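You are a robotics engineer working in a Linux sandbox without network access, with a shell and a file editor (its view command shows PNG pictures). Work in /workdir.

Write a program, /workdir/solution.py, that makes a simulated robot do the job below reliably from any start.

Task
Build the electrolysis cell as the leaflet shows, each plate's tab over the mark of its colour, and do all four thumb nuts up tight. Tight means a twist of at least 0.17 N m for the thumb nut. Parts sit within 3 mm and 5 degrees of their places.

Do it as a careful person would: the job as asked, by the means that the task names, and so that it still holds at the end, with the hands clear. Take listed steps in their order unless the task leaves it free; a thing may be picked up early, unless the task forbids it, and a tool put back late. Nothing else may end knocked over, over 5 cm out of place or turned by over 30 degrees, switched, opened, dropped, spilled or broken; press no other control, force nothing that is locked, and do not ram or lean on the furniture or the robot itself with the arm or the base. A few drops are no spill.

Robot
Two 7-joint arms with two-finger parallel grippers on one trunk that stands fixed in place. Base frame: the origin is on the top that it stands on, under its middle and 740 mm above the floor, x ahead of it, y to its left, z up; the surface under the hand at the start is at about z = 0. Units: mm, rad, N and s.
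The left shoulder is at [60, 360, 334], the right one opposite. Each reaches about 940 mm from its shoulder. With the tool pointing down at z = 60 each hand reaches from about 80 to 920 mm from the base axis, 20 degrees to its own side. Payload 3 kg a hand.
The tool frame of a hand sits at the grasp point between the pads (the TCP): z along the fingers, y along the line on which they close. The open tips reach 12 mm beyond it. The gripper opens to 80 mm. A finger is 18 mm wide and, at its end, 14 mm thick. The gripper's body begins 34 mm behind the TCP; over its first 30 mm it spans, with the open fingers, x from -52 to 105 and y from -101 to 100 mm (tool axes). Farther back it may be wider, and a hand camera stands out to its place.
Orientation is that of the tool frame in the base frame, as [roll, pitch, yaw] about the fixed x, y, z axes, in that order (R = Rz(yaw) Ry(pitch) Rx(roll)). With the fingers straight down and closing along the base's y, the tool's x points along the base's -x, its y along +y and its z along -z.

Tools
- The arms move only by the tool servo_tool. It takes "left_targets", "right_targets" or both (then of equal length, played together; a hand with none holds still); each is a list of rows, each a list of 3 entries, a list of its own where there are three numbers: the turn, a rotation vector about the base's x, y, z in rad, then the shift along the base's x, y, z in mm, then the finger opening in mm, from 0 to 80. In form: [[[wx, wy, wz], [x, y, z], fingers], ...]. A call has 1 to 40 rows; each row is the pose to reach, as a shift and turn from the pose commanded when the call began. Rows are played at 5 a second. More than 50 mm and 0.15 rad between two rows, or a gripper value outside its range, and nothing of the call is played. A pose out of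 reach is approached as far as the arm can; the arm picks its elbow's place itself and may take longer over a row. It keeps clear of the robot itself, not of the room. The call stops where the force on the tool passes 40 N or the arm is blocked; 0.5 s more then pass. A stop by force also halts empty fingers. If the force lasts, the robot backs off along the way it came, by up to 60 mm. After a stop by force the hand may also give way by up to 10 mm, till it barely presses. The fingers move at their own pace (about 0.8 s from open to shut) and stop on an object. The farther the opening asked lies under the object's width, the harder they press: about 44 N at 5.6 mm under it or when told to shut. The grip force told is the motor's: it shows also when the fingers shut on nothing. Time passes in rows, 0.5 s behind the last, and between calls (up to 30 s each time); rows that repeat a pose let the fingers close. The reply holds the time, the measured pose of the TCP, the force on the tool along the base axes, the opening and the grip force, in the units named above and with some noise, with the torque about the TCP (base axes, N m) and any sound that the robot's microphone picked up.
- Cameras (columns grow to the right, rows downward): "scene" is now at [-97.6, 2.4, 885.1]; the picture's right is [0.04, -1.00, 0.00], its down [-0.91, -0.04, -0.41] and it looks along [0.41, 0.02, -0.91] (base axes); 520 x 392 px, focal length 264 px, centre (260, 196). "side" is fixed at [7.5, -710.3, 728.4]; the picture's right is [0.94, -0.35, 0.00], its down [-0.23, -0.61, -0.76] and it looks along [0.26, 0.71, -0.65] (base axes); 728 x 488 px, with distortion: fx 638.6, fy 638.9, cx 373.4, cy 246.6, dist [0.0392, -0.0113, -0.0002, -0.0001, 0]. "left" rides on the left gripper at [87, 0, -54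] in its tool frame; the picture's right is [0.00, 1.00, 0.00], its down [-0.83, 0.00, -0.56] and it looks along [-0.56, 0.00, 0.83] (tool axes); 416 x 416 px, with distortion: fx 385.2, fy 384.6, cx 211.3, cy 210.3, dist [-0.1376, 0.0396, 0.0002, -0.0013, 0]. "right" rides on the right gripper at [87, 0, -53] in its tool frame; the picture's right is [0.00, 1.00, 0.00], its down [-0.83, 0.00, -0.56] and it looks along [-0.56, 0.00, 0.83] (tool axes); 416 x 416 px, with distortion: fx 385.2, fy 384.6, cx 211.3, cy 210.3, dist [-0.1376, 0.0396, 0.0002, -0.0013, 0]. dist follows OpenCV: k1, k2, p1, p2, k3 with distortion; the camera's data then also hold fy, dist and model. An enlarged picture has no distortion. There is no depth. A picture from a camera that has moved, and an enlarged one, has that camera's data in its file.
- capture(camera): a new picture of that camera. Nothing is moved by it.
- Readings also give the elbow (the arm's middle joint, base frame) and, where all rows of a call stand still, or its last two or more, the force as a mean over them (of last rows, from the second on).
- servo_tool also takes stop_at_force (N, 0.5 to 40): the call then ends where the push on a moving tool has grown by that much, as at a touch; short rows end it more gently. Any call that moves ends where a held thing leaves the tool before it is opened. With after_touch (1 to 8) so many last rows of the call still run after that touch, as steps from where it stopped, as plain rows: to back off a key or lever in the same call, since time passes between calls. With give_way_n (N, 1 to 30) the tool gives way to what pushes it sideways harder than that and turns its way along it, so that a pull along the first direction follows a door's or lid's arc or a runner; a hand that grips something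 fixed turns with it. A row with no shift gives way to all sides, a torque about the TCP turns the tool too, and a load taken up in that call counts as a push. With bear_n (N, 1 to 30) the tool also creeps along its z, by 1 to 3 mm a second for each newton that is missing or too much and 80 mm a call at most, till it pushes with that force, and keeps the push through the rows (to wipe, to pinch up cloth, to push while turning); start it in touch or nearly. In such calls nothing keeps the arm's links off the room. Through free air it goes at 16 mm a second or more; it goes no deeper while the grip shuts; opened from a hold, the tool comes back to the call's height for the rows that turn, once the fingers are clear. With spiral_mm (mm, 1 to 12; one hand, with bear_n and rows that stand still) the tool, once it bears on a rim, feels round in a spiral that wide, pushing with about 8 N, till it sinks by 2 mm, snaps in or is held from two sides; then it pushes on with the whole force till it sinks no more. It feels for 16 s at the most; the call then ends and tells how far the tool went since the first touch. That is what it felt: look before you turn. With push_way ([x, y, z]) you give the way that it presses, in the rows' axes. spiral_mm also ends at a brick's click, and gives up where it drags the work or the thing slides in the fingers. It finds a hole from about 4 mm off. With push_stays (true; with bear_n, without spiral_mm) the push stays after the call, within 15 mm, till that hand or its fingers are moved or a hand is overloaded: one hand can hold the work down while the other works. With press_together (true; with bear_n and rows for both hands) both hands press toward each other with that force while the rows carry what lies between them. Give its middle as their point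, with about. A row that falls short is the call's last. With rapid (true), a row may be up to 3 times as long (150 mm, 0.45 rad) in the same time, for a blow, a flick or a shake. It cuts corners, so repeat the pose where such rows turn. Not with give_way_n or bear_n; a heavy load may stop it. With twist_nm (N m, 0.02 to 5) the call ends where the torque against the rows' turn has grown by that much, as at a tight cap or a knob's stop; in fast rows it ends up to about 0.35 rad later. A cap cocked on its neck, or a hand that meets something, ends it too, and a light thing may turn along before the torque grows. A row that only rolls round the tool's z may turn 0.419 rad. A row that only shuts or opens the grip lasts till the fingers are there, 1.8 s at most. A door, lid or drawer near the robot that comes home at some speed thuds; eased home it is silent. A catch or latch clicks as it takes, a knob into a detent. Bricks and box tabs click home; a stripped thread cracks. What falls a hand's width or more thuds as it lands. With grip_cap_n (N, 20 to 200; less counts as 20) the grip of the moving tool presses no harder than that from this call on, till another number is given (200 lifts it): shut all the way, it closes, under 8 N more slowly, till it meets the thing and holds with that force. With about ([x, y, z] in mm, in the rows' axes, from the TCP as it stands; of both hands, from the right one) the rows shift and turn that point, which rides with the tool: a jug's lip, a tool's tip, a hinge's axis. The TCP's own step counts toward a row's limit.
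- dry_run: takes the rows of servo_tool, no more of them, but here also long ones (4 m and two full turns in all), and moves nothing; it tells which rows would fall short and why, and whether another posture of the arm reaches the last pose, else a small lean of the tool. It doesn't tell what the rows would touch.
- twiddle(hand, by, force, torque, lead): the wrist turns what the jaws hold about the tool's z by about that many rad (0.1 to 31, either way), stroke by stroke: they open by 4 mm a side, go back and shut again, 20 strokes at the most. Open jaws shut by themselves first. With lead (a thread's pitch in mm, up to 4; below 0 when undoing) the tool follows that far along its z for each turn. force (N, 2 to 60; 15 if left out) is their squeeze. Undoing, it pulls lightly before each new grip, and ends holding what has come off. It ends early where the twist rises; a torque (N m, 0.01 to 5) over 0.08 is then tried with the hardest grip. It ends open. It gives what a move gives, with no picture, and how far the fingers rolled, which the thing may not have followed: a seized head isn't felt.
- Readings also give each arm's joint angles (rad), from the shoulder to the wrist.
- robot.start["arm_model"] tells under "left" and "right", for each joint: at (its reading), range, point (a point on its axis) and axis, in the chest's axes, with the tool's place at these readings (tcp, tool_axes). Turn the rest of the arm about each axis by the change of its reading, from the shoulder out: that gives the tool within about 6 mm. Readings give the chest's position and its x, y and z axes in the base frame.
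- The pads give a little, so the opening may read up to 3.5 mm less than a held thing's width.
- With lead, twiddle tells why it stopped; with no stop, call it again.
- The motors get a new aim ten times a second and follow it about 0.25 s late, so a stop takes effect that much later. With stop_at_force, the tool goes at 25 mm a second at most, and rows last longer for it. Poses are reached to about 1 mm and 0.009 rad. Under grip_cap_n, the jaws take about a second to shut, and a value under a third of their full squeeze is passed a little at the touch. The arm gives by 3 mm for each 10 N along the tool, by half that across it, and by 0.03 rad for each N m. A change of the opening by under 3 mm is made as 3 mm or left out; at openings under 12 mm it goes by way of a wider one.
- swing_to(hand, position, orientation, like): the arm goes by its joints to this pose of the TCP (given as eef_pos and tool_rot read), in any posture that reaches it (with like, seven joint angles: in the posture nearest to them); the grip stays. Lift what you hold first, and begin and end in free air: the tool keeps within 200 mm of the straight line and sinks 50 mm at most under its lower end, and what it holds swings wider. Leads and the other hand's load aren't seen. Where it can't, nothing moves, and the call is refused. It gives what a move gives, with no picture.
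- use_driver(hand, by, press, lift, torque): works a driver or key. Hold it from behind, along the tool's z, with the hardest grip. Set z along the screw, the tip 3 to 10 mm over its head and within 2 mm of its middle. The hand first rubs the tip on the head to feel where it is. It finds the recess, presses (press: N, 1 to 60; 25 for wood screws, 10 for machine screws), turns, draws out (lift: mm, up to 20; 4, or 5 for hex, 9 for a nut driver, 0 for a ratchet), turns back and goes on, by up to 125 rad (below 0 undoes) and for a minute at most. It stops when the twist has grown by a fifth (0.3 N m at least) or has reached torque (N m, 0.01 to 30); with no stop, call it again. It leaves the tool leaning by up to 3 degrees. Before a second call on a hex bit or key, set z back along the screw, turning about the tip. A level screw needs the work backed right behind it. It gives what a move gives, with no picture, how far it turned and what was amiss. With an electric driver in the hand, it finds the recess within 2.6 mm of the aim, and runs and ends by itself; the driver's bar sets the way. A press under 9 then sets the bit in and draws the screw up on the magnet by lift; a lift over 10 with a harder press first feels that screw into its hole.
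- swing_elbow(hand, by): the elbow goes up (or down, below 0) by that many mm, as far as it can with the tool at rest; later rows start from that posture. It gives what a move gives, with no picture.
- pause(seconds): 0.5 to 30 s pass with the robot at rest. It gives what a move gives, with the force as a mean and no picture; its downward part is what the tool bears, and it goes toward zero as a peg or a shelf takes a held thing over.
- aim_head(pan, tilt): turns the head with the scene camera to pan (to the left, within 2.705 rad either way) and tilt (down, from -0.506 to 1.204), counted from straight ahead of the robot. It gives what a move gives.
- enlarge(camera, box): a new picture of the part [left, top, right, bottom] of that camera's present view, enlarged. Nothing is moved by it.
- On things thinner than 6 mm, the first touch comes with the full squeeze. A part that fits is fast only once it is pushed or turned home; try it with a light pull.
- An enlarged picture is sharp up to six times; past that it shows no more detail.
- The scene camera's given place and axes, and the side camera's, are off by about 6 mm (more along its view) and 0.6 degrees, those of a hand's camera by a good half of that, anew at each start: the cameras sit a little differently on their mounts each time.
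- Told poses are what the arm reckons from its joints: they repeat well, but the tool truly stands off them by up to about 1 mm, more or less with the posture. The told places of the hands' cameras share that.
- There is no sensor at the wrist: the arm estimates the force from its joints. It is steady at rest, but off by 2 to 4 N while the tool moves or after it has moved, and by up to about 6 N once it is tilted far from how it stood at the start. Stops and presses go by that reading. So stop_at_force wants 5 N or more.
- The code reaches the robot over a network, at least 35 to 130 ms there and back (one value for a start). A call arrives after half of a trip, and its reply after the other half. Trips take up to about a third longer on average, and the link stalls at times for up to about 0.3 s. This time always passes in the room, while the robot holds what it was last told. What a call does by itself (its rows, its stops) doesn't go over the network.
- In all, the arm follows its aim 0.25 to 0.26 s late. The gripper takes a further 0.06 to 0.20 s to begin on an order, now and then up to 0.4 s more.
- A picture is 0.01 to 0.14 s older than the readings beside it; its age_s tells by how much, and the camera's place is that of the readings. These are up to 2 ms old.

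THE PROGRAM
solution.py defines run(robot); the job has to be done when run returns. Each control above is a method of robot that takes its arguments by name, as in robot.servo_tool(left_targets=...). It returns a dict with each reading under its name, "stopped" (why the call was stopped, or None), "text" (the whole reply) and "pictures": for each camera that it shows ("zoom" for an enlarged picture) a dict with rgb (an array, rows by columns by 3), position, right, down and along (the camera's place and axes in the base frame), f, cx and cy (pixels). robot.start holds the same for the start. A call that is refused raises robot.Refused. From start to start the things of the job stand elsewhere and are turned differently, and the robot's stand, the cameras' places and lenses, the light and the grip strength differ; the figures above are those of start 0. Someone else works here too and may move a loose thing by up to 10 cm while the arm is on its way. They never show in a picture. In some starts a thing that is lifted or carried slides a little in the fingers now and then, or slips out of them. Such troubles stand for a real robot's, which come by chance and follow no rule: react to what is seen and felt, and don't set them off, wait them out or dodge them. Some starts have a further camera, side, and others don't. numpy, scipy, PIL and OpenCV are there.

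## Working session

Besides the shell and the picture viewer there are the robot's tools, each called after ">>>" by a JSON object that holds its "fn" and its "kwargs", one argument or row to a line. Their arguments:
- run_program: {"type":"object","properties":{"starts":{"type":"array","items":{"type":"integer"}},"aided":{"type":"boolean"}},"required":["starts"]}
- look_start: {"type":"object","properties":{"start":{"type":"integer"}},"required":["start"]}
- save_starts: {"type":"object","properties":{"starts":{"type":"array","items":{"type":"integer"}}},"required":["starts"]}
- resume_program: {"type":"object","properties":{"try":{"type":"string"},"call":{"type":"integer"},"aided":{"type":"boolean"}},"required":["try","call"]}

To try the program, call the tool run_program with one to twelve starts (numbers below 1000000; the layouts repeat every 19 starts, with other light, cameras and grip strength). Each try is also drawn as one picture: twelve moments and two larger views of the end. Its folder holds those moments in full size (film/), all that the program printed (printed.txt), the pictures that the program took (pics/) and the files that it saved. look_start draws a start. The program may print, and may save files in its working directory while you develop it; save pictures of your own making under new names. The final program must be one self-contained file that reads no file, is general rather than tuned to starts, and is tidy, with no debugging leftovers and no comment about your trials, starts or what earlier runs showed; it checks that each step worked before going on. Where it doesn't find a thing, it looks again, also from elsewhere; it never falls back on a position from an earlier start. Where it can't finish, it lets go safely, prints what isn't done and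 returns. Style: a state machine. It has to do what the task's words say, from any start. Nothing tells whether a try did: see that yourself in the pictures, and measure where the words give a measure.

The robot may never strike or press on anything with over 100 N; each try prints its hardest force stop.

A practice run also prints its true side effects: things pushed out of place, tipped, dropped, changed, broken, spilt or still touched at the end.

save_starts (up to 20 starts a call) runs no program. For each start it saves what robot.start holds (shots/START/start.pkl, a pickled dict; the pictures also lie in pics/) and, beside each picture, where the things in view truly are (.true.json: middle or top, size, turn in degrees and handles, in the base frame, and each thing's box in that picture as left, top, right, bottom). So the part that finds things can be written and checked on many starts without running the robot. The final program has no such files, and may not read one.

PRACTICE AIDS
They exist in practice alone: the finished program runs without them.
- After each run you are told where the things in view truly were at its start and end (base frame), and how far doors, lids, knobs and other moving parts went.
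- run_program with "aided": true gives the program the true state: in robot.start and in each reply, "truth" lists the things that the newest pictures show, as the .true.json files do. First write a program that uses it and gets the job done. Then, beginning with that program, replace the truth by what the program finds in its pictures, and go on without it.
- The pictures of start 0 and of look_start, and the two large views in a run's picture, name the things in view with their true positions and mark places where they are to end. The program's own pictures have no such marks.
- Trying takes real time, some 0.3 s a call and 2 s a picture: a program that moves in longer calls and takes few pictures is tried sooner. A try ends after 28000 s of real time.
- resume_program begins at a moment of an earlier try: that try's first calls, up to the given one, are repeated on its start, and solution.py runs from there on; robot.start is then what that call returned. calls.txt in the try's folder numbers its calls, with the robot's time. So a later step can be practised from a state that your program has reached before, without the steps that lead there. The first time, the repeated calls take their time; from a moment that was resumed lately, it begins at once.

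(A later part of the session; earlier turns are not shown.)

```bash
cd /workdir/dev; cat m4_sight.py
```

```text
# ---------------------------------------------------------------- seeing

WAYS = 8
UNKNOWN = 0.4
FREE = (50, 50, 20, 0.6, 0.6, 0.6)
STANDING = (50, 50, 4, 0.004, 0.004, 0.6)
LEVEL = (50, 50, 0.1, 0.001, 0.001, 0.6)
SQUASH = 0.06       # how much narrower a gasket may be between the fingers


def ramp(value, low, high):
    return np.clip((value - low) / (high - low), 0, 1)


def colours(rgb):
    """How well each pixel fits each colour, in the order PLAIN, RED, YELLOW, BLUE, DARK, TINT."""
    light = np.log(np.maximum(rgb, 0) + 10)
    a, b = light[..., 0] - light[..., 1], light[..., 1] - light[..., 2]
    return np.stack([0 * a, ramp(a - 0.4 * np.maximum(b, 0), 0.2, 0.5), ramp(b - abs(a), 0.06, 0.26),
                     ramp(-a - b, 0.4, 0.8), ramp(-light.max(-1), -4.4, -3.95), ramp(-a - b, -0.01, 0.11)], -1)


class Camera:
    """What is learnt about a camera: how it sits on its mount, and how it shows the table's grey."""

    def __init__(self):
        self.mount, self.grey = np.eye(4), None


def told_pose(picture):
    T = pose(picture["position"])
    T[:3, :3] = Rotation.from_matrix(np.array([picture[axis] for axis in ("right", "down", "along")]).T).as_matrix()
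    return T


class View:
    """Pictures from one place, joined into one without distortion or colour cast."""

    def __init__(self, camera, pictures, blocks=(), focal=None, told=None):
        first = pictures[0]
        self.camera, self.blocks, self.focal = camera, list(blocks), focal or first["f"]
        self.told = told_pose(first) if told is None else told
        spans = [(np.array([(0, 0), p["rgb"].shape[1::-1]]) - (p["cx"], p["cy"])) * self.focal / p["f"] for p in pictures]
        margin = 10 if "dist" in first else 0
        self.centre = margin - np.min(spans, (0, 1)) - 0.5
        size = tuple(int(n) for n in np.max(spans, (0, 1)) + self.centre + margin + 1)
        wanted = np.array([[self.focal, 0, self.centre[0]], [0, self.focal, self.centre[1]], [0, 0, 1]])
        total, weights = 0, 0
        for p in pictures:
            lens = np.array([[p["f"], 0, p["cx"] - 0.5], [0, p.get("fy", p["f"]), p["cy"] - 0.5], [0, 0, 1]])
            u, v = cv2.initUndistortRectifyMap(lens, np.array(p.get("dist", np.zeros(5)), float), None, wanted,
                                               size, cv2.CV_32FC1)
            rows, columns = p["rgb"].shape[:2]
            weight = np.clip(np.minimum.reduce([u, v, columns - 1 - u, rows - 1 - v]), 0, 40)[..., None]
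            total += weight * cv2.remap(p["rgb"].astype(np.float32), u, v, cv2.INTER_CUBIC, None, cv2.BORDER_REPLICATE)
            weights += weight
        self.known = np.pad(weights[1:-1, 1:-1, 0] > 1.5, 1)
        rgb = cv2.GaussianBlur(total / np.maximum(weights, 1e-3), (0, 0), 0.6)
        if camera.grey is None:
            pixels = rgb[::3, ::3][self.known[::3, ::3]]
            camera.grey = np.median(pixels[pixels.sum(1) > np.percentile(pixels.sum(1), 40)], 0)
        self.rgb = rgb * np.float32(160 / camera.grey)
        self.grain = 0.8 + float(np.median(np.linalg.norm(self.rgb[2::3, ::3] - self.rgb[:-2:3, ::3], axis=2)))
        self.layers = {}

    @property
    def pose(self):
        return self.told @ self.camera.mount

    @property
    def eye(self):
        return self.pose[:3, 3]

    def without(self, blocks):
        """The same view, blind where these boxes are."""
        view = copy.copy(self)
        view.blocks, view.layers = self.blocks + list(blocks), {}
        return view

    def project(self, points):
        T = self.pose
        seen = (points - T[:3, 3]) @ T[:3, :3]
        return seen[..., :2] / np.maximum(seen[..., 2:], 1.0) * self.focal + self.centre

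    def shows(self, points, blocks=()):
        column, row = np.round(self.project(points)).astype(int).T
        rows, columns = self.known.shape
        inside = self.known[np.clip(row, 0, rows - 1), np.clip(column, 0, columns - 1)]
        return inside & ~hidden(self.eye, points, self.blocks + list(blocks))

    def maps(self, shrink):
        """The picture, shrunk, as layers: edges by their way, then colours, then their absence."""
        if shrink not in self.layers:
            rows, columns = np.array(self.known.shape) // shrink
            small, known = (cv2.resize(np.float32(image[:rows * shrink, :columns * shrink]), (columns, rows),
                                       interpolation=cv2.INTER_AREA) for image in (self.rgb, self.known))
            light = np.log(np.maximum(small, 0) + 25)
            dx, dy = cv2.Sobel(light, -1, 1, 0, scale=0.125), cv2.Sobel(light, -1, 0, 1, scale=0.125)
            straight, slanted = (cv2.GaussianBlur(t.sum(2), (0, 0), 0.7) for t in (dx * dx - dy * dy, 2 * dx * dy))
            layers = []
            for angle in np.arange(WAYS) * math.tau / WAYS:
                edge = np.sqrt(np.maximum(0, straight * math.cos(angle) + slanted * math.sin(angle) -
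                                          0.5 * np.hypot(straight, slanted)))
                layers.append(edge / (edge + 0.015))
            tints = list(np.moveaxis(colours(small), -1, 0))
            layers = np.array(layers + tints + [1 - tint for tint in tints], np.float32)
            pixels = (np.stack(np.meshgrid(range(columns), range(rows)), -1) + 0.5) * shrink - 0.5
            far = carry(self.pose, 2000 * np.dstack([(pixels - self.centre) / self.focal, np.ones((rows, columns))]))
            blind = (known < 1) | hidden(self.eye, far.reshape(-1, 3), self.blocks).reshape(rows, columns)
            blind[[0, -1]] = blind[:, [0, -1]] = True
            layers[:, cv2.dilate(np.uint8(blind), None) > 0] = UNKNOWN
            self.layers[shrink] = layers
        return self.layers[shrink]


def grid(centre, reach, step):
    """Points on a level grid around the centre."""
    reach = np.broadcast_to(reach, 2)
    x, y = np.meshgrid(*(np.arange(-(r // step), r // step + 1) * step for r in reach))
    return np.c_[x.ravel(), y.ravel(), np.zeros(x.size)] + centre


def scan(shape, view, turned, places, cell=2.5):
    """How well the shape, turned like this, fits the view at each of the places."""
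    middle = places.mean(0)
    shrink = max(1, round(cell * view.focal / np.linalg.norm(middle - view.eye)))
    layers = view.maps(shrink)
    R, camera = turned[:3, :3], view.pose
    points, tangents, _, _, weights = shape.edges((view.eye - middle) @ R)
    picked = np.flatnonzero(weights == 1)
    picked = picked[::max(1, len(picked) // 40)]
    points, tangents = points[picked] @ R.T, tangents[picked] @ R.T
    along = view.project(middle + points + tangents) - view.project(middle + points)
    layer = np.round(np.arctan2(along[:, 0], -along[:, 1]) * WAYS / math.pi).astype(int) % WAYS
    colour = shape.spots[:, 3].astype(int)
    layer = np.r_[layer, WAYS + np.where(colour > 0, colour, TINT + 1 - colour)]
    shares = np.r_[np.full(len(points), 1 / len(points)), np.full(len(colour), 1 / max(1, len(colour)))]
    offsets = np.float32(np.r_[points, shape.spots[:, :3] @ R.T] @ camera[:3, :3])
    origins = np.float32((places - camera[:3, 3]) @ camera[:3, :3])
    scale = np.float32(view.focal / shrink) / np.maximum(origins[:, None, 2] + offsets[:, 2], 1)
    column, row = (np.clip((origins[:, None, k] + offsets[:, k]) * scale + float(view.centre[k] + 0.5) / shrink,
                           0, layers.shape[2 - k] - 1).astype(np.int32) for k in (0, 1))
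    return layers[layer, row, column] @ np.float32(shares / shares.sum())


def match(shape, T, view, reach, blocks=()):
    """Finds the shape's edges within reach pixels: points, their normals, offsets, weights, qualities."""
    points, tangents, outward, colour, weights = shape.edges(carry(inverse(T), view.eye))
    shown = view.shows(carry(T, points), blocks)
    if not shown.any():
        return np.zeros((0, 3)), np.zeros((0, 2)), np.zeros(0), np.zeros(0), np.zeros(0)
    points, tangents, outward, colour, weights = (a[shown] for a in (points, tangents, outward, colour, weights))
    at = view.project(carry(T, points))
    along = view.project(carry(T, points + tangents)) - at
    length = np.linalg.norm(along, axis=1, keepdims=True) + 1e-9
    normal = along[:, ::-1] * (1, -1) / length
    normal *= np.where(((view.project(carry(T, points + outward)) - at) * normal).sum(1) < 0, -1, 1)[:, None]
    steps = np.arange(-2 * math.ceil(reach) - 5, 2 * math.ceil(reach) + 6) / 2
    profile = 0
    for k in (-1, -0.5, 0, 0.5, 1):
        line = at + k * along * np.clip(1.0, 1.2 / length, 3 / length)
        samples = np.float32(line[:, None] + steps[:, None] * normal[:, None])
        profile += cv2.remap(view.rgb, samples[..., 0], samples[..., 1], cv2.INTER_LINEAR) / 5
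    step = np.linalg.norm(profile[:, 2:] - profile[:, :-2], axis=2)
    before, here, after = step[:, 3:-5], step[:, 4:-4], step[:, 5:-3]
    tint = np.take_along_axis(colours(profile), colour.astype(int)[:, None, None], 2)[..., 0]
    gate = np.where(colour[:, None] == PLAIN, 1, 0.3 + 0.7 * ramp(tint[:, :-10] - tint[:, 10:], 0, 0.5))
    quality = ((here >= before) & (here > after)) * gate * here ** 2 / (here ** 2 + view.grain ** 2)
    steps = steps[5:-5]
    best = (quality * here ** 0.3 * np.exp(-0.7 * (steps / reach) ** 2)).argmax(1)
    before, here, after, quality = (a[np.arange(len(best)), best] for a in (before, here, after, quality))
    offset = steps[best] + np.clip(0.25 * (before - after) / np.minimum(before - 2 * here + after, -1e-6), -0.5, 0.5)
    return points, normal, offset, weights, quality


def twist_between(A, B):
    step = inverse(A) @ B
    return np.r_[step[:3, 3], turn_of(step)]


def fit(shape, start, views, slack=FREE, reach=6.0, blocks=(), calibrate=False):
    """The pose near start that lays the shape's edges on those in the views, and how well it does.

    slack: how far it may stray from start, along and about its own axes. With calibrate, the
    camera's place on its mount is fitted too.
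    """
    T, camera = start.copy(), views[0].camera
    stiffness = 1 / np.r_[slack, (4, 4, 4, 0.015, 0.015, 0.015)] ** 2
    count = 12 if calibrate else 6
    for share in (1, 0.8, 0.55, 0.35, 0.2, 0.1, 0, 0):
        rows, misses, trusts, spreads = [], [], [], []
        for view in views:
            pixels = max(1.5, share * reach * view.focal / np.linalg.norm(view.eye - T[:3, 3]))
            points, normal, offset, weights, quality = match(shape, T, view, pixels, blocks)
            relative = inverse(view.pose) @ T
            seen = carry(relative, points)
            pull = np.c_[normal, -(normal * seen[:, :2]).sum(1) / seen[:, 2]] * view.focal / seen[:, 2:]
            own = pull @ relative[:3, :3]
            rows.append(np.c_[own, np.cross(points, own), -pull, -np.cross(seen, pull)][:, :count])
            misses.append(offset)
            trusts.append(weights * quality)
            spreads.append(np.full(len(offset), 0.35 * pixels))
        rows, misses, trusts, spreads = (np.concatenate(a) for a in (rows, misses, trusts, spreads))
        strayed = np.r_[twist_between(start, T), twist_between(np.eye(4), camera.mount)]
        change = np.zeros(count)
        for _ in range(4):
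            weighted = rows.T * trusts / (spreads ** 2 + (misses - rows @ change) ** 2) / 3
            change = np.linalg.solve(weighted @ rows + np.diag(stiffness[:count]),
                                     weighted @ misses - (stiffness * strayed)[:count])
        T = T @ pose(change[:3], change[3:6])
        if calibrate:
            camera.mount = camera.mount @ pose(change[6:9], change[9:])
    return T, agreement(shape, T, views, blocks)


def agreement(shape, T, views, blocks=()):
    """From 0 to 1: how well the views bear out the shape's edges and colours at this pose."""
    edges, spots = np.array([0.0, 12.0]), np.array([1.0, 3.0])
    for view in views:
        _, _, offset, weights, quality = match(shape, T, view, 2.0, blocks)
        edges += (weights * quality / (1 + offset ** 4)).sum(), weights.sum()
        points = carry(T, shape.spots[:, :3])
        shown = view.shows(points, blocks)
        column, row = np.round(view.project(points[shown])).astype(int).T
        colour = shape.spots[shown, 3].astype(int)
        tint = colours(view.rgb[row, column])[np.arange(len(colour)), abs(colour)]
        spots += np.where(colour > 0, tint, 1 - tint).sum(), len(colour)
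    return edges[0] / edges[1] * (ramp(spots[0] / spots[1], 0.2, 0.8) if len(shape.spots) else 1)


class NutCloseUp:
    """A view's surroundings of a place, as cues to how a nut lies there: brass, a dark bore, a smooth face."""
    SIZE, SCALE, PLAY = 104, 2.0, 14     # pixels, pixels to a mm, pixels
    RING = np.array([(math.cos(a), math.sin(a), 0) for a in np.arange(24) * math.tau / 24])

    def __init__(self, view, place):
        self.view, self.place = view, place
        self.depth = (place - view.eye) @ view.pose[:3, 2]
        self.zoom = self.SCALE * self.depth / view.focal
        self.corner = view.project(place) - self.SIZE / 2 / self.zoom
        pixels = np.float32(np.stack(np.meshgrid(range(self.SIZE), range(self.SIZE)), -1) / self.zoom + self.corner)
        rgb = cv2.remap(view.rgb, pixels, None, cv2.INTER_LINEAR)
        shown = view.shows(self.places_at(pixels.reshape(-1, 2))).reshape(self.SIZE, self.SIZE)
        light = np.log(np.maximum(rgb, 0) + 6)
        brass = ramp(light[..., :2].mean(2) - light[..., 2] - 0.5 * abs(light[..., 0] - light[..., 1] - 0.2), 0.25, 0.55)
        brass, light = np.maximum(brass, colours(rgb)[..., YELLOW]), light[..., 1]
        around = cv2.medianBlur(np.uint8(40 * light), 25) / 40
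        bore = cv2.morphologyEx(ramp(around - light, 0.1, 0.6), cv2.MORPH_OPEN, np.ones((4, 4)))
        slope = np.hypot(cv2.Sobel(light, -1, 1, 0, scale=0.125), cv2.Sobel(light, -1, 0, 1, scale=0.125))
        cues = (np.maximum(brass, 0.5 * bore) - 0.5, 2 * (bore - 0.3), 0.5 * (0.3 - ramp(slope, 0.015, 0.06)))
        self.cues = np.float32(np.dstack(cues) * shown[..., None])

    def places_at(self, pixels):
        view = self.view
        return carry(view.pose, self.depth * np.c_[(pixels - view.centre) / view.focal, np.ones(len(pixels))])

    def drawing(self, T):
        """Where the cues should show for a nut at T."""
        def fill(layer, shade, *rings):
            points = np.concatenate([radius * self.RING + (0, 0, z) for radius, z in rings])
            outline = cv2.convexHull(np.int32((self.view.project(carry(T, points)) - self.corner) * self.zoom * 16))
            cv2.fillConvexPoly(layer, outline, shade, cv2.LINE_AA, 4)

        body, bore, face = layers = np.zeros((3, self.SIZE, self.SIZE), np.uint8)
        fill(body, 255, (11.2, -2.5), (11.2, 7.2))
        fill(body, 255, (6.1, -2.5), (6.1, -7.2))
        height = carry(inverse(T), self.view.eye)[2]
        if height > 7.5:
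            fill(face, 255, (9.5, 7.5))
            fill(face, 0, (4.7, 7.5))
        if abs(height) > 7.5:
            fill(bore, 255, (2.8, math.copysign(7.5, height)))
        return np.float32(np.dstack(layers)) / 255

    def likeness(self, T):
        return float((self.drawing(T) * self.cues).sum())

    def shifted(self, turned):
        """The nut, turned like this and moved across the view to where it fits best, and its likeness."""
        inner = slice(self.PLAY, -self.PLAY)
        scores = cv2.matchTemplate(self.cues, self.drawing(moved(turned, self.place))[inner, inner], cv2.TM_CCORR)
        _, best, _, at = cv2.minMaxLoc(scores)
        pixel = self.corner + (np.array([at]) - self.PLAY + self.SIZE / 2) / self.zoom
        return moved(turned, self.places_at(pixel)[0]), best


def nut_pose(view, guess, turns, doubt):
    """The pose and score of the nut near the guess, turned as guessed or about like one of the turns."""
    close_up, slack = NutCloseUp(view, guess[:3, 3]), (doubt, doubt, doubt, 0.03, 0.03, 0.01)
    likeliest = sorted(map(close_up.shifted, turns), key=lambda found: -found[1])[:4]
    starts = [guess] + [moved(T, (T[:3, 3] - view.eye) * k * doubt / close_up.depth) for T, _ in likeliest for k in (-1, 0, 1)]
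    T, _ = max((fit(NUT, start, [view], slack, 2.0) for start in starts),
               key=lambda found: close_up.likeness(found[0]) + 600 * found[1])
    return fit(NUT, T, [view], slack, 1.0)


def attitudes(shape):
    """The ways in which a thing may lie: flat first, then leaning."""
    if shape is NUT:
        leans = itertools.product(np.arange(24) * math.tau / 24, (0.35, 0.84, math.pi / 2))
        return [pose(), DOWN] + [flat(0, 0, 0, yaw) @ pose(turn=(lean, 0, 0)) for yaw, lean in leans]
    if shape is BAR:
        turns = [(0, 0.2, 0), (0, -0.2, 0), (0.6, 0, 0), (-0.6, 0, 0), (math.pi / 2, 0, 0)]
    elif shape.fixture:
        turns = []
    else:
        turns = [(0.42, 0, 0), (-0.42, 0, 0), (0, 0.3, 0), (0, -0.3, 0)]
    return [pose()] + [pose(turn=turn) for turn in turns]


def yaws_of(shape, around, spread, step):
    if not shape.turns:
        return np.array([around])
    count = int(min(spread, math.pi / shape.turns) / step)
    return around + np.arange(-count, count + 1) * step


def locate(shape, views, guess, reach, spread, heights=None):
    """The best pose within reach of the guess, turned from it by no more than spread, and its score."""
    places = np.concatenate([grid((*guess[:2, 3], z), reach, 3.0 if reach < 40 else 4.0)
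                             for z in heights or [guess[2, 3]]])
    if shape is NUT:
        scores = sum(scan(shape, view, pose(), places) for view in views)
        return nut_pose(views[0], pose(places[scores.argmax()]), attitudes(shape), 9)
    slack = STANDING if shape.fixture else FREE
    fits = []
    for lean in attitudes(shape):
        yaws = yaws_of(shape, yaw_of(guess), spread, 0.03 if shape.fixture else 0.1)
        turns = [flat(0, 0, 0, yaw) @ lean for yaw in yaws]
        scores = np.array([sum(scan(shape, view, turned, places) for view in views) for turned in turns])
        turn, place = np.unravel_index(scores.argmax(), scores.shape)
        fits.append(fit(shape, moved(turns[turn], places[place]), views, slack))
    T, _ = max(fits, key=lambda found: found[1] - 0.02 * (1 - found[0][2, 2]) - 0.03 * tilt_of(found[0]))
    return fit(shape, T, views, slack, reach=2.0)


def search(shape, view, places, count, spread=math.pi):
    """Poses and scores of the likeliest things of this shape among the places, the best first."""
    yaws = yaws_of(shape, 0.0, spread, 0.2 if spread > 1 else 0.04)
    strips = np.array_split(places, 1 + len(places) // 2500)
    scores = np.array([np.concatenate([scan(shape, view, flat(0, 0, 0, yaw), strip, 3.5) for strip in strips])
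                       for yaw in yaws])
    best, found = scores.max(0), []
    for _ in range(count):
        place = best.argmax()
        found.append(locate(shape, [view], flat(*places[place], yaws[scores[:, place].argmax()]), 12, min(0.3, spread / 4)))
        best[np.linalg.norm(places - places[place], axis=1) < 22] = 0
    found.sort(key=lambda entry: -entry[1])
    return [entry for n, entry in enumerate(found) if all(apart(entry[0], T)[0] > 12 for T, _ in found[:n])]


def best_fit(shape, starts, views, slack, reach, blocks=()):
    """The best of the fits from several starting poses."""
    T, _ = max((fit(shape, start, views, slack, reach, blocks) for start in starts), key=lambda found: found[1])
    return fit(shape, T, views, slack, 1.0, blocks)


def part_in_fingers(shape, view, tool, held):
    """The pose and score of a part that was at held in the tool's frame, and may have slid since."""
    closing = abs(held[1, :3])
    looks = [shape] + [shape.squashed(SQUASH * closing[:2] ** 2)] * (shape is GASKET)
    slack = (*(3 - 2 * closing), *(0.04 + 0.06 * closing))
    starts = [tool @ pose((x, 0, z)) @ held for x in (-6, -3, 0, 3, 6) for z in (-3, 0, 3)]
    near = max((best_fit(look, starts, [view], slack, 2.5) for look in looks),
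               key=lambda found: found[1] - 0.05 * min(4, apart(found[0], tool @ held)[0]))
    return near if near[1] >= 0.3 else max(near, locate(shape, [view], tool @ held, 24, 0.2), key=lambda found: found[1])


def nut_in_fingers(view, tool, held):
    """The same for a nut, which may have turned about the line on which the fingers close."""
    upright = moved(tool, -tool[:3, 3]) @ DOWN
    return nut_pose(view, tool @ held, [upright @ pose(turn=(0, n * math.tau / 60, 0)) for n in range(60)], 2)
```

```bash
cd /workdir/dev; cat m5_plan.py
```

```text
# ---------------------------------------------------------------- planning grips

TIP = 12.0              # how far the fingertips reach beyond the TCP
TIP_GAP = 0.7           # what they keep free of a surface below them
LOW_LOOK, HOVER, HIGH_LOOK = 45.0, 25.0, 65.0
RELEASE = 8.0           # how far the fingers open to let a part go
DETOUR = 9.0            # the cost of setting a part down and taking it anew
DOWNWARD = np.array([0, 0, -1.0])
TABLE = box((-300, 1000), (-1000, 1000), (-50, 0))
PITCHES = (0, -0.2, 0.2, -0.35, 0.35, -0.47, 0.47, -0.6, 0.6)
PAD_HEIGHT = 19.0       # how far above the fingertips the pads still hold
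DRAGS, NUDGES = (20.0, 30.0, 60.0, 110.0), (24.0, 16.0, 32.0)
STROKE = 3.6            # the turn of the wrist on a nut, where there is room for it
NUT_HELD = DOWN @ pose((0, 0, -7))
NUT_UPRIGHT = -0.994    # a held nut's axis along the tool's z, at the least
CAMERA_PLACE, CAMERA_SIGHT = np.array([87, 0, -54]), np.array([-0.45, 0, 0.893])


def gripper(tool, closed, opened):
    """The room that the gripper takes, with a margin, while the fingers go between two openings."""
    boxes = [box((-27, 27), (-103, 103), (-100, -31.5)), box((-34, 34), (-103, 103), (-100, -55)),
             box((-54, 0), (-24, 24), (-100, -43)), box((0, 80), (-10, 10), (-100, -55)),
             Box(pose(CAMERA_PLACE, (0, -0.59, 0)), np.full(3, 16.0))]
    for side in (-1, 1):
        for x, thickness, z in ((10.5, 15, (-7, TIP + TIP_GAP)), (12, 22, (-20, -7)), (12, 29, (-32, -20))):
            boxes.append(box((-x, x), (side * (closed / 2 - 1), side * (opened / 2 + thickness)), z))
    return [solid.at(tool) for solid in boxes]


def corners_of(boxes):
    return np.concatenate([solid.corners() for solid in boxes])


def first_hit(points, way, boxes):
    """How far the points can go along the way before one of them enters a box."""
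    nearest = math.inf
    for solid in boxes:
        enter, leave = crossings(points, way, solid)
        nearest = enter[enter < leave].min(initial=nearest)
    return nearest


class Clutter:
    """The things around a place."""

    def __init__(self, boxes, place, radius=170.0):
        self.boxes = [TABLE] + [b for b in boxes if off_slab(np.asarray(place), b.pose, b.half) < radius]
        points = np.concatenate([np.zeros((0, 3))] + [b.wires() for b in self.boxes[1:]])
        self.points = points[np.linalg.norm((points - place)[:, :2], axis=1) < radius]

    def leeway(self, boxes, way=DOWNWARD):
        """How far the boxes can go along the way; below 0 they have gone too far already."""
        return min(first_hit(corners_of(boxes), way, self.boxes), first_hit(self.points, -way, boxes))

    def resting(self, shape, T):
        """The level pose in which the shape comes to rest at T's place, or None if it would tip there."""
        level = flat(*T[:3, 3], yaw_of(T))
        level = moved(level, self.leeway(shape.bulk(level)) * DOWNWARD)
        x, y, z = shape.half
        quarters = [box((a * x / 4, a * x), (b * y / 4, b * y), (-z, z)).at(level) for a in (-1, 1) for b in (-1, 1)]
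        return level if all(self.leeway([quarter]) < 4.5 for quarter in quarters) else None


@dataclass
class Step:
    """A part of the cell and its seats in the cell's frame, which differ only by the part's symmetry."""
    shape: Shape
    seats: list
    guide_top: float    # the top of the pins or rods that it goes on
    highest: float      # how far above its seat they guide it well enough to let it go


def assembly():
    """The steps of the leaflet."""
    steps, foot = [], STACK_FOOT
    for shape, yaws in ((GASKET, (0, 1)), (ANODE, (1,)), (MEMBRANE, (0, 1)), (CATHODE, (0,)),
                        (GASKET, (0, 1)), (BLOCK, (0, 1))):
        half = shape.half[2]
        steps.append(Step(shape, [flat(0, 0, foot + half, yaw * math.pi) for yaw in yaws], PIN_TOP, PIN_TOP - 5 - foot))
        foot += 2 * half
    for x in (ROD_X, -ROD_X):
        steps.append(Step(BAR, [flat(x, 0, foot + 4, yaw * math.pi / 2) for yaw in (1, -1)], ROD_TOP, 9))
    for x, y in RODS:
        steps.append(Step(NUT, [flat(x, y, NUT_SEAT, yaw * math.pi / 6) for yaw in range(12)], ROD_TOP, 1))
    return steps


def tidied(shape, T):
    """The same pose by the part's symmetry: face up, or for a nut with its y level."""
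    if shape is NUT:
        return T @ flat(0, 0, 0, math.atan2(T[2, 1], T[2, 0]))
    return T @ DOWN if T[2, 2] < 0 else T


@dataclass
class Reach:
    """A pose of a hand's tool, the way in which the tool comes to it, and the posture above it."""
    hand: str
    tool: np.ndarray
    cost: float
    way: np.ndarray = field(default_factory=DOWNWARD.copy)
    width: float = 0.0      # of the part between the fingers
    opening: float = 0.0    # of the fingers around it
    on_floor: bool = False
    shift: np.ndarray = None    # the way along which shut fingers then move the part
    high: np.ndarray = None

    def back(self, distance):
        return moved(self.tool, -distance * self.way)

    def alike(self, other):
        return (other is not None and self.hand == other.hand and (self.shift is None) == (other.shift is None)
                and math.dist(self.tool[:3, 3], other.tool[:3, 3]) < 25
                and (self.tool[:3, :3] * other.tool[:3, :3]).sum() > 1 + 2 * math.cos(0.25))


class Planner:
    """Chooses how parts are taken, put on the cell and set down."""

    def __init__(self, room, joints):
        self.room, self.joints = room, joints
        self.failed, self.outlooks = [], []     # what not to try again in the same way

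    def cheapest(self, options, distance, extra=None, like=None):
        """The option that costs least with its posture, of those that the tool can draw back from.

        Options like an earlier plan are favoured, and those like a failed one are shunned.
        """
        for option in options:
            option.cost += 2.5 * sum(option.alike(other) for other in self.failed) - 1.5 * option.alike(like)
        best = None
        for option in sorted(options, key=lambda entry: entry.cost):
            limit = best.cost - 0.1 if best else math.inf
            if option.cost >= limit:
                break
            q, cost = self.room.posture(option.hand, option.tool, self.joints(option.hand))
            cost += option.cost
            if extra and cost < limit:
                cost += extra(option, q)
            if cost >= limit:
                continue
            low = self.room.glide(option.hand, q, option.back(distance))
            high = None if low is None else self.room.above(option.hand, low, HIGH_LOOK)
            if high is not None:
                best = replace(option, cost=cost, high=high)
        return best

    def lookout(self, point, distance):
        """A hand's pose for a look at the point from that far, or None."""
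        choices = []
        for hand, yaw, lean in itertools.product(HANDS, np.arange(12) * math.tau / 12, (0, -0.3, 0.3)):
            tool = flat(0, 0, 0, yaw) @ DOWN @ pose(turn=(0, lean, 0))
            tool[:3, 3] = point - tool[:3, :3] @ (CAMERA_PLACE + distance * CAMERA_SIGHT)
            q, cost = self.room.posture(hand, tool, self.joints(hand), travelling=True)
            if q is not None and not hidden(carry(tool, CAMERA_PLACE), point[None], LEAFLET.bulk(self.room.leaflet))[0]:
                again = sum(apart(tool, seen)[0] < 100 and apart(tool, seen)[1] < 1.2 for seen in self.outlooks)
                choices.append(Reach(hand, tool, cost + abs(lean + 0.15) + 3 * again, high=q))
        best = min(choices, key=lambda choice: choice.cost, default=None)
        self.outlooks += [best.tool] if best else []
        return best

    def circuit(self, hand, stations):
        """Postures for looks at the cell from these stations, turned to the side that suits the arm best."""
        rounds = [[self.room.posture(hand, flat(*self.room.cell[:3, 3], n * math.tau / 8) @ station @ DOWN, None, True)
                   for station in stations] for n in range(8)]
        best = min(rounds, key=lambda stops: sum(min(cost, 20) for _, cost in stops))
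        return [q for q, _ in best if q is not None]

    def placing(self, step, hand, held, width, clutter, like=None):
        """How the hand, with the part at held in its frame, puts it on the cell; None if it can't."""
        if held[2, 2] > (NUT_UPRIGHT if step.shape is NUT else -0.85):
            return None
        if step.shape is NUT:
            held = pose(held[:3, 3]) @ DOWN
        options = []
        for seat in step.seats:
            tool = self.room.cell @ seat @ inverse(held)
            lift = max(0, -clutter.leeway(gripper(tool, width, width + RELEASE)))
            if lift <= step.highest:
                options.append(Reach(hand, moved(tool, (0, 0, lift)), 0.04 * lift, width=width))
        return self.cheapest(options, HOVER, self.turning_cost if step.shape is NUT else None, like)

    def turning_cost(self, option, q):
        forth = self.room.roll_range(option.hand, q)[1]
        return math.inf if forth < 1.2 else 0.8 * max(0, STROKE - forth)

    def turning(self, place):
        """How a hand best takes a nut that is on its rod at this place in the cell's frame, to turn it on."""
        tools = [self.room.cell @ flat(*place, n * math.tau / 12) @ inverse(NUT_HELD) for n in range(12)]
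        return self.cheapest([Reach(hand, tool, 0.0) for tool in tools for hand in HANDS], HOVER, self.turning_cost)

    def grips(self, shape, T, clutter):
        """The grips with which the fingers can close on the part at T."""
        for hold in shape.holds:
            solid = hold.solid.at(T)
            along, closing = solid.pose[:3, :2].T
            if abs(closing[2]) > (0.25 if shape is NUT else 0.75):
                continue
            lines = [closing]
            if abs(closing[2]) > 0.03 and shape is not NUT:
                lines.append(closing * (1, 1, 0) / math.hypot(*closing[:2]))
            wires = solid.wires()
            for line, sign in itertools.product(lines, (1, -1)):
                side = np.cross(sign * line, DOWNWARD) / math.hypot(*line[:2])
                plumb = np.c_[side, sign * line, np.cross(side, sign * line)]
                up = T[:3, 2] @ plumb
                square = np.clip(math.atan2(-up[0], -up[2]), -0.8, 0.8)
                for pitch, offset in itertools.product([p for p in PITCHES if abs(p - square) > 0.05] + [square], hold.offsets):
                    tool = pose(solid.pose[:3, 3] + offset * along)
                    tool[:3, :3] = plumb @ pose(turn=(0, pitch, 0))[:3, :3]
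                    askew = math.acos(np.clip(-tool[:3, 2] @ T[:3, 2], -1, 1)) + math.acos(min(1, line @ closing))
                    cost = hold.cost + 0.04 * abs(offset) + tilt_of(tool) + 3 * askew
                    yield from self.closing_on(wires, hold.bite, Reach("", tool, cost, way=plumb[:, 2]), clutter)

    @staticmethod
    def closing_on(wires, bite, grip, clutter):
        """Centres the tool on a hold and lowers it as far as is good or the clutter lets it."""
        points = carry(inverse(grip.tool), wires)
        points = points[abs(points[:, 0]) < 8]
        low, high = points[:, 1].min(), points[:, 1].max()
        tops = [points[abs(points[:, 1] - y) < 0.9, 2].min() for y in (low, high)]
        bite = min(bite, max(4, bite - abs(tops[0] - tops[1]) / 2))
        tool = grip.tool @ pose((0, (low + high) / 2, max(tops) + bite - TIP))
        for play in (5, 2.5):
            opening = high - low + 2 * play
            short = max(0, -clutter.leeway(gripper(tool, high - low, opening), grip.way))
            if 1.5 < bite - short < PAD_HEIGHT - abs(tops[0] - tops[1]) and opening < 79:
                cost = grip.cost + 0.15 * min(short, 8) + 1.5 / (bite - short) + 0.3 * (5 - play)
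                yield replace(grip, tool=moved(tool, -short * grip.way), cost=cost, width=high - low,
                              opening=opening, on_floor=bite - short < 4)
            if not short:
                break

    def picking(self, step, T, boxes, cell_clutter, like=None):
        """The best grip on the part at T, with an eye to putting it on the cell; None if there is none."""
        onward = {}

        def placing_cost(option, q):
            held = inverse(option.tool) @ T
            if step.shape is NUT and held[2, 2] < NUT_UPRIGHT:
                held = NUT_HELD
            key = (option.hand, *np.round(held[:3, 3] / 4), *np.round(held[:3, :3].ravel() * 12))
            if key not in onward:
                placing = self.placing(step, option.hand, held, option.width, cell_clutter)
                onward[key] = min(placing.cost, DETOUR - 1) if placing else DETOUR
            return onward[key]

        grips = self.grips(step.shape, T, Clutter(boxes, T[:3, 3]))
        return self.cheapest([replace(grip, hand=hand) for grip in grips for hand in HANDS], LOW_LOOK, placing_cost, like)

    @staticmethod
    def drags(shape, T, clutter):
        """The shifts by which the part at T can be dragged, each with the pose and the points for the press.

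        A sheet that leans steeply is pressed on its high side, which tips it level on what it leans on.
        """
        if shape.half[1] > 20 and abs(T[2, 1]) > 0.25:
            uphill = np.sign(T[2, 1])
            for length in NUDGES:
                shift = flat(0, 0, 0, yaw_of(T))[:3, 1] * uphill * length
                lying = clutter.resting(shape, moved(T, shift))
                if lying is not None and lying[2, 3] < T[2, 3] + 8:
                    yield shift, moved(lying, -shift), [(x, 0.85 * uphill, 1) for x in (0, -0.3, 0.3)]
        shifts = [flat(0, 0, 0, n * math.tau / 12)[:3, 0] * length for length in DRAGS for n in range(12)]
        for shift in sorted(shifts, key=lambda s: 2 * np.linalg.norm(s) + math.dist(T[:3, 3] + s, TABLE_MIDDLE)):
            if min(clutter.leeway(shape.bulk(moved(T, n / 5 * shift))) for n in range(1, 6)) > -2.5:
                yield shift, T, [(x, y, 1) for x in (0, -0.7, 0.7) for y in (0, -0.6, 0.6)]

    def dragging(self, step, T, boxes, cell_clutter, like=None):
        """How to press on a part with shut fingers and drag it to where it can be gripped, or None."""
        shape, clutter = step.shape, Clutter(boxes, T[:3, 3], 260)

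        def blocked(option, q):
            end = moved(option.tool, option.shift)
            leeway = min(clutter.leeway(gripper(tool, 2, 2)) for tool in (option.tool, end))
            return 0 if leeway > -2 and self.room.glide(option.hand, q, end) is not None else math.inf

        plans = []
        for shift, pressed, points in self.drags(shape, T, clutter):
            lying = clutter.resting(shape, moved(pressed, shift))
            grip = None if lying is None else self.picking(step, lying, boxes, cell_clutter)
            if grip is None:
                continue
            top, options = Clutter(shape.bulk(pressed), T[:3, 3]), []
            for point, n in itertools.product(carry(pressed, shape.half * points), range(12)):
                tool = flat(*point, n * math.tau / 12) @ DOWN
                tool = moved(tool, (top.leeway(gripper(tool, 2, 2)) + TIP_GAP) * DOWNWARD)
                cost = DETOUR + 0.03 * math.dist(point[:2], T[:2, 3]) + 0.1 * (tool[2, 3] - T[2, 3] - TIP)
                options += [Reach(hand, tool, cost, shift=shift) for hand in HANDS]
            option = self.cheapest(options, LOW_LOOK, blocked, like)
            if option and pressed is not T:
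                return option
            plans += [(grip.cost, option)] if option else []
            if len(plans) > 4:
                break
        return min(plans, key=lambda plan: plan[0])[1] if plans else None

    @staticmethod
    def release_pose(shape, held, width):
        """The tool's pose over a flat top at the origin that lets the part go as level and low as can be."""
        up = (DOWN @ held)[:3, 2]
        lean, axis = math.acos(np.clip(up[2], -1, 1)), np.array([up[1], -up[0], 0]) / (math.hypot(*up[:2]) + 1e-9)
        choices = []
        for angle in np.minimum(lean, np.arange(7) * 0.15):
            tool = pose(turn=angle * axis) @ DOWN
            tool = moved(tool, -(tool @ held)[:3, 3])
            part, fingers = (corners_of(boxes)[:, 2].min()
                             for boxes in (shape.bulk(tool @ held), gripper(tool, width, width + RELEASE)))
            fall = max(0, part - fingers)
            choices.append((0.1 * fall + (fall / 14) ** 4 - 3 * angle, moved(tool, (0, 0, fall - part))))
        return min(choices, key=lambda choice: choice[0])[1]

    def setting_down(self, step, hand, held, width, boxes, cell_clutter):
        """How to lay the held part on a free spot where it is easy to take, and how it will lie there."""
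        shape = step.shape
        release = self.release_pose(shape, held, width)
        half = abs(corners_of(shape.boxes)).max(0)
        level = flat(0, 0, half[2], yaw_of(release @ held))
        footprint = box((-half[0] - 12, half[0] + 12), (-half[1] - 24, half[1] + 24), (-half[2], half[2]))
        spots = grid((400, 0, 0), (210, 560), 35)
        here = tool_poses(hand, self.joints(hand))[0, :3, 3]
        costs = 6 * np.maximum(0, 100 - self.room.off_leaflet(spots))
        for place, near in [(self.room.cell, 180)] + [(failed.tool, 70) for failed in self.failed]:
            costs += 6 * np.maximum(0, near - np.linalg.norm((spots - place[:3, 3])[:, :2], axis=1))
        costs += np.linalg.norm(spots - here, axis=1) + np.linalg.norm(spots - TABLE_MIDDLE, axis=1)
        for spot in spots[np.argsort(costs)]:
            clutter, options = Clutter(boxes, spot), []
            for yaw in np.arange(8) * math.tau / 8:
                place = flat(*spot, yaw)
                room_taken = footprint.at(place @ level)
                floor = -clutter.leeway([room_taken])
                even = all(first_hit(corner[None], DOWNWARD, clutter.boxes) + floor < 0.5
                           for corner in room_taken.corners()[::2]) and floor < 6
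                tool = moved(place @ release, (0, 0, floor))
                if even and clutter.leeway(gripper(tool, width, width + RELEASE)) > -0.5:
                    options.append(Reach(hand, tool, 0.0, width=width))
            option = self.cheapest(options, LOW_LOOK)
            if option:
                lying = option.tool @ inverse(release) @ level
                again = self.picking(step, lying, boxes, cell_clutter)
                if again and again.cost < DETOUR:
                    return option, lying
        raise Trouble(f"there is no free spot to set the {shape.name} down")
```

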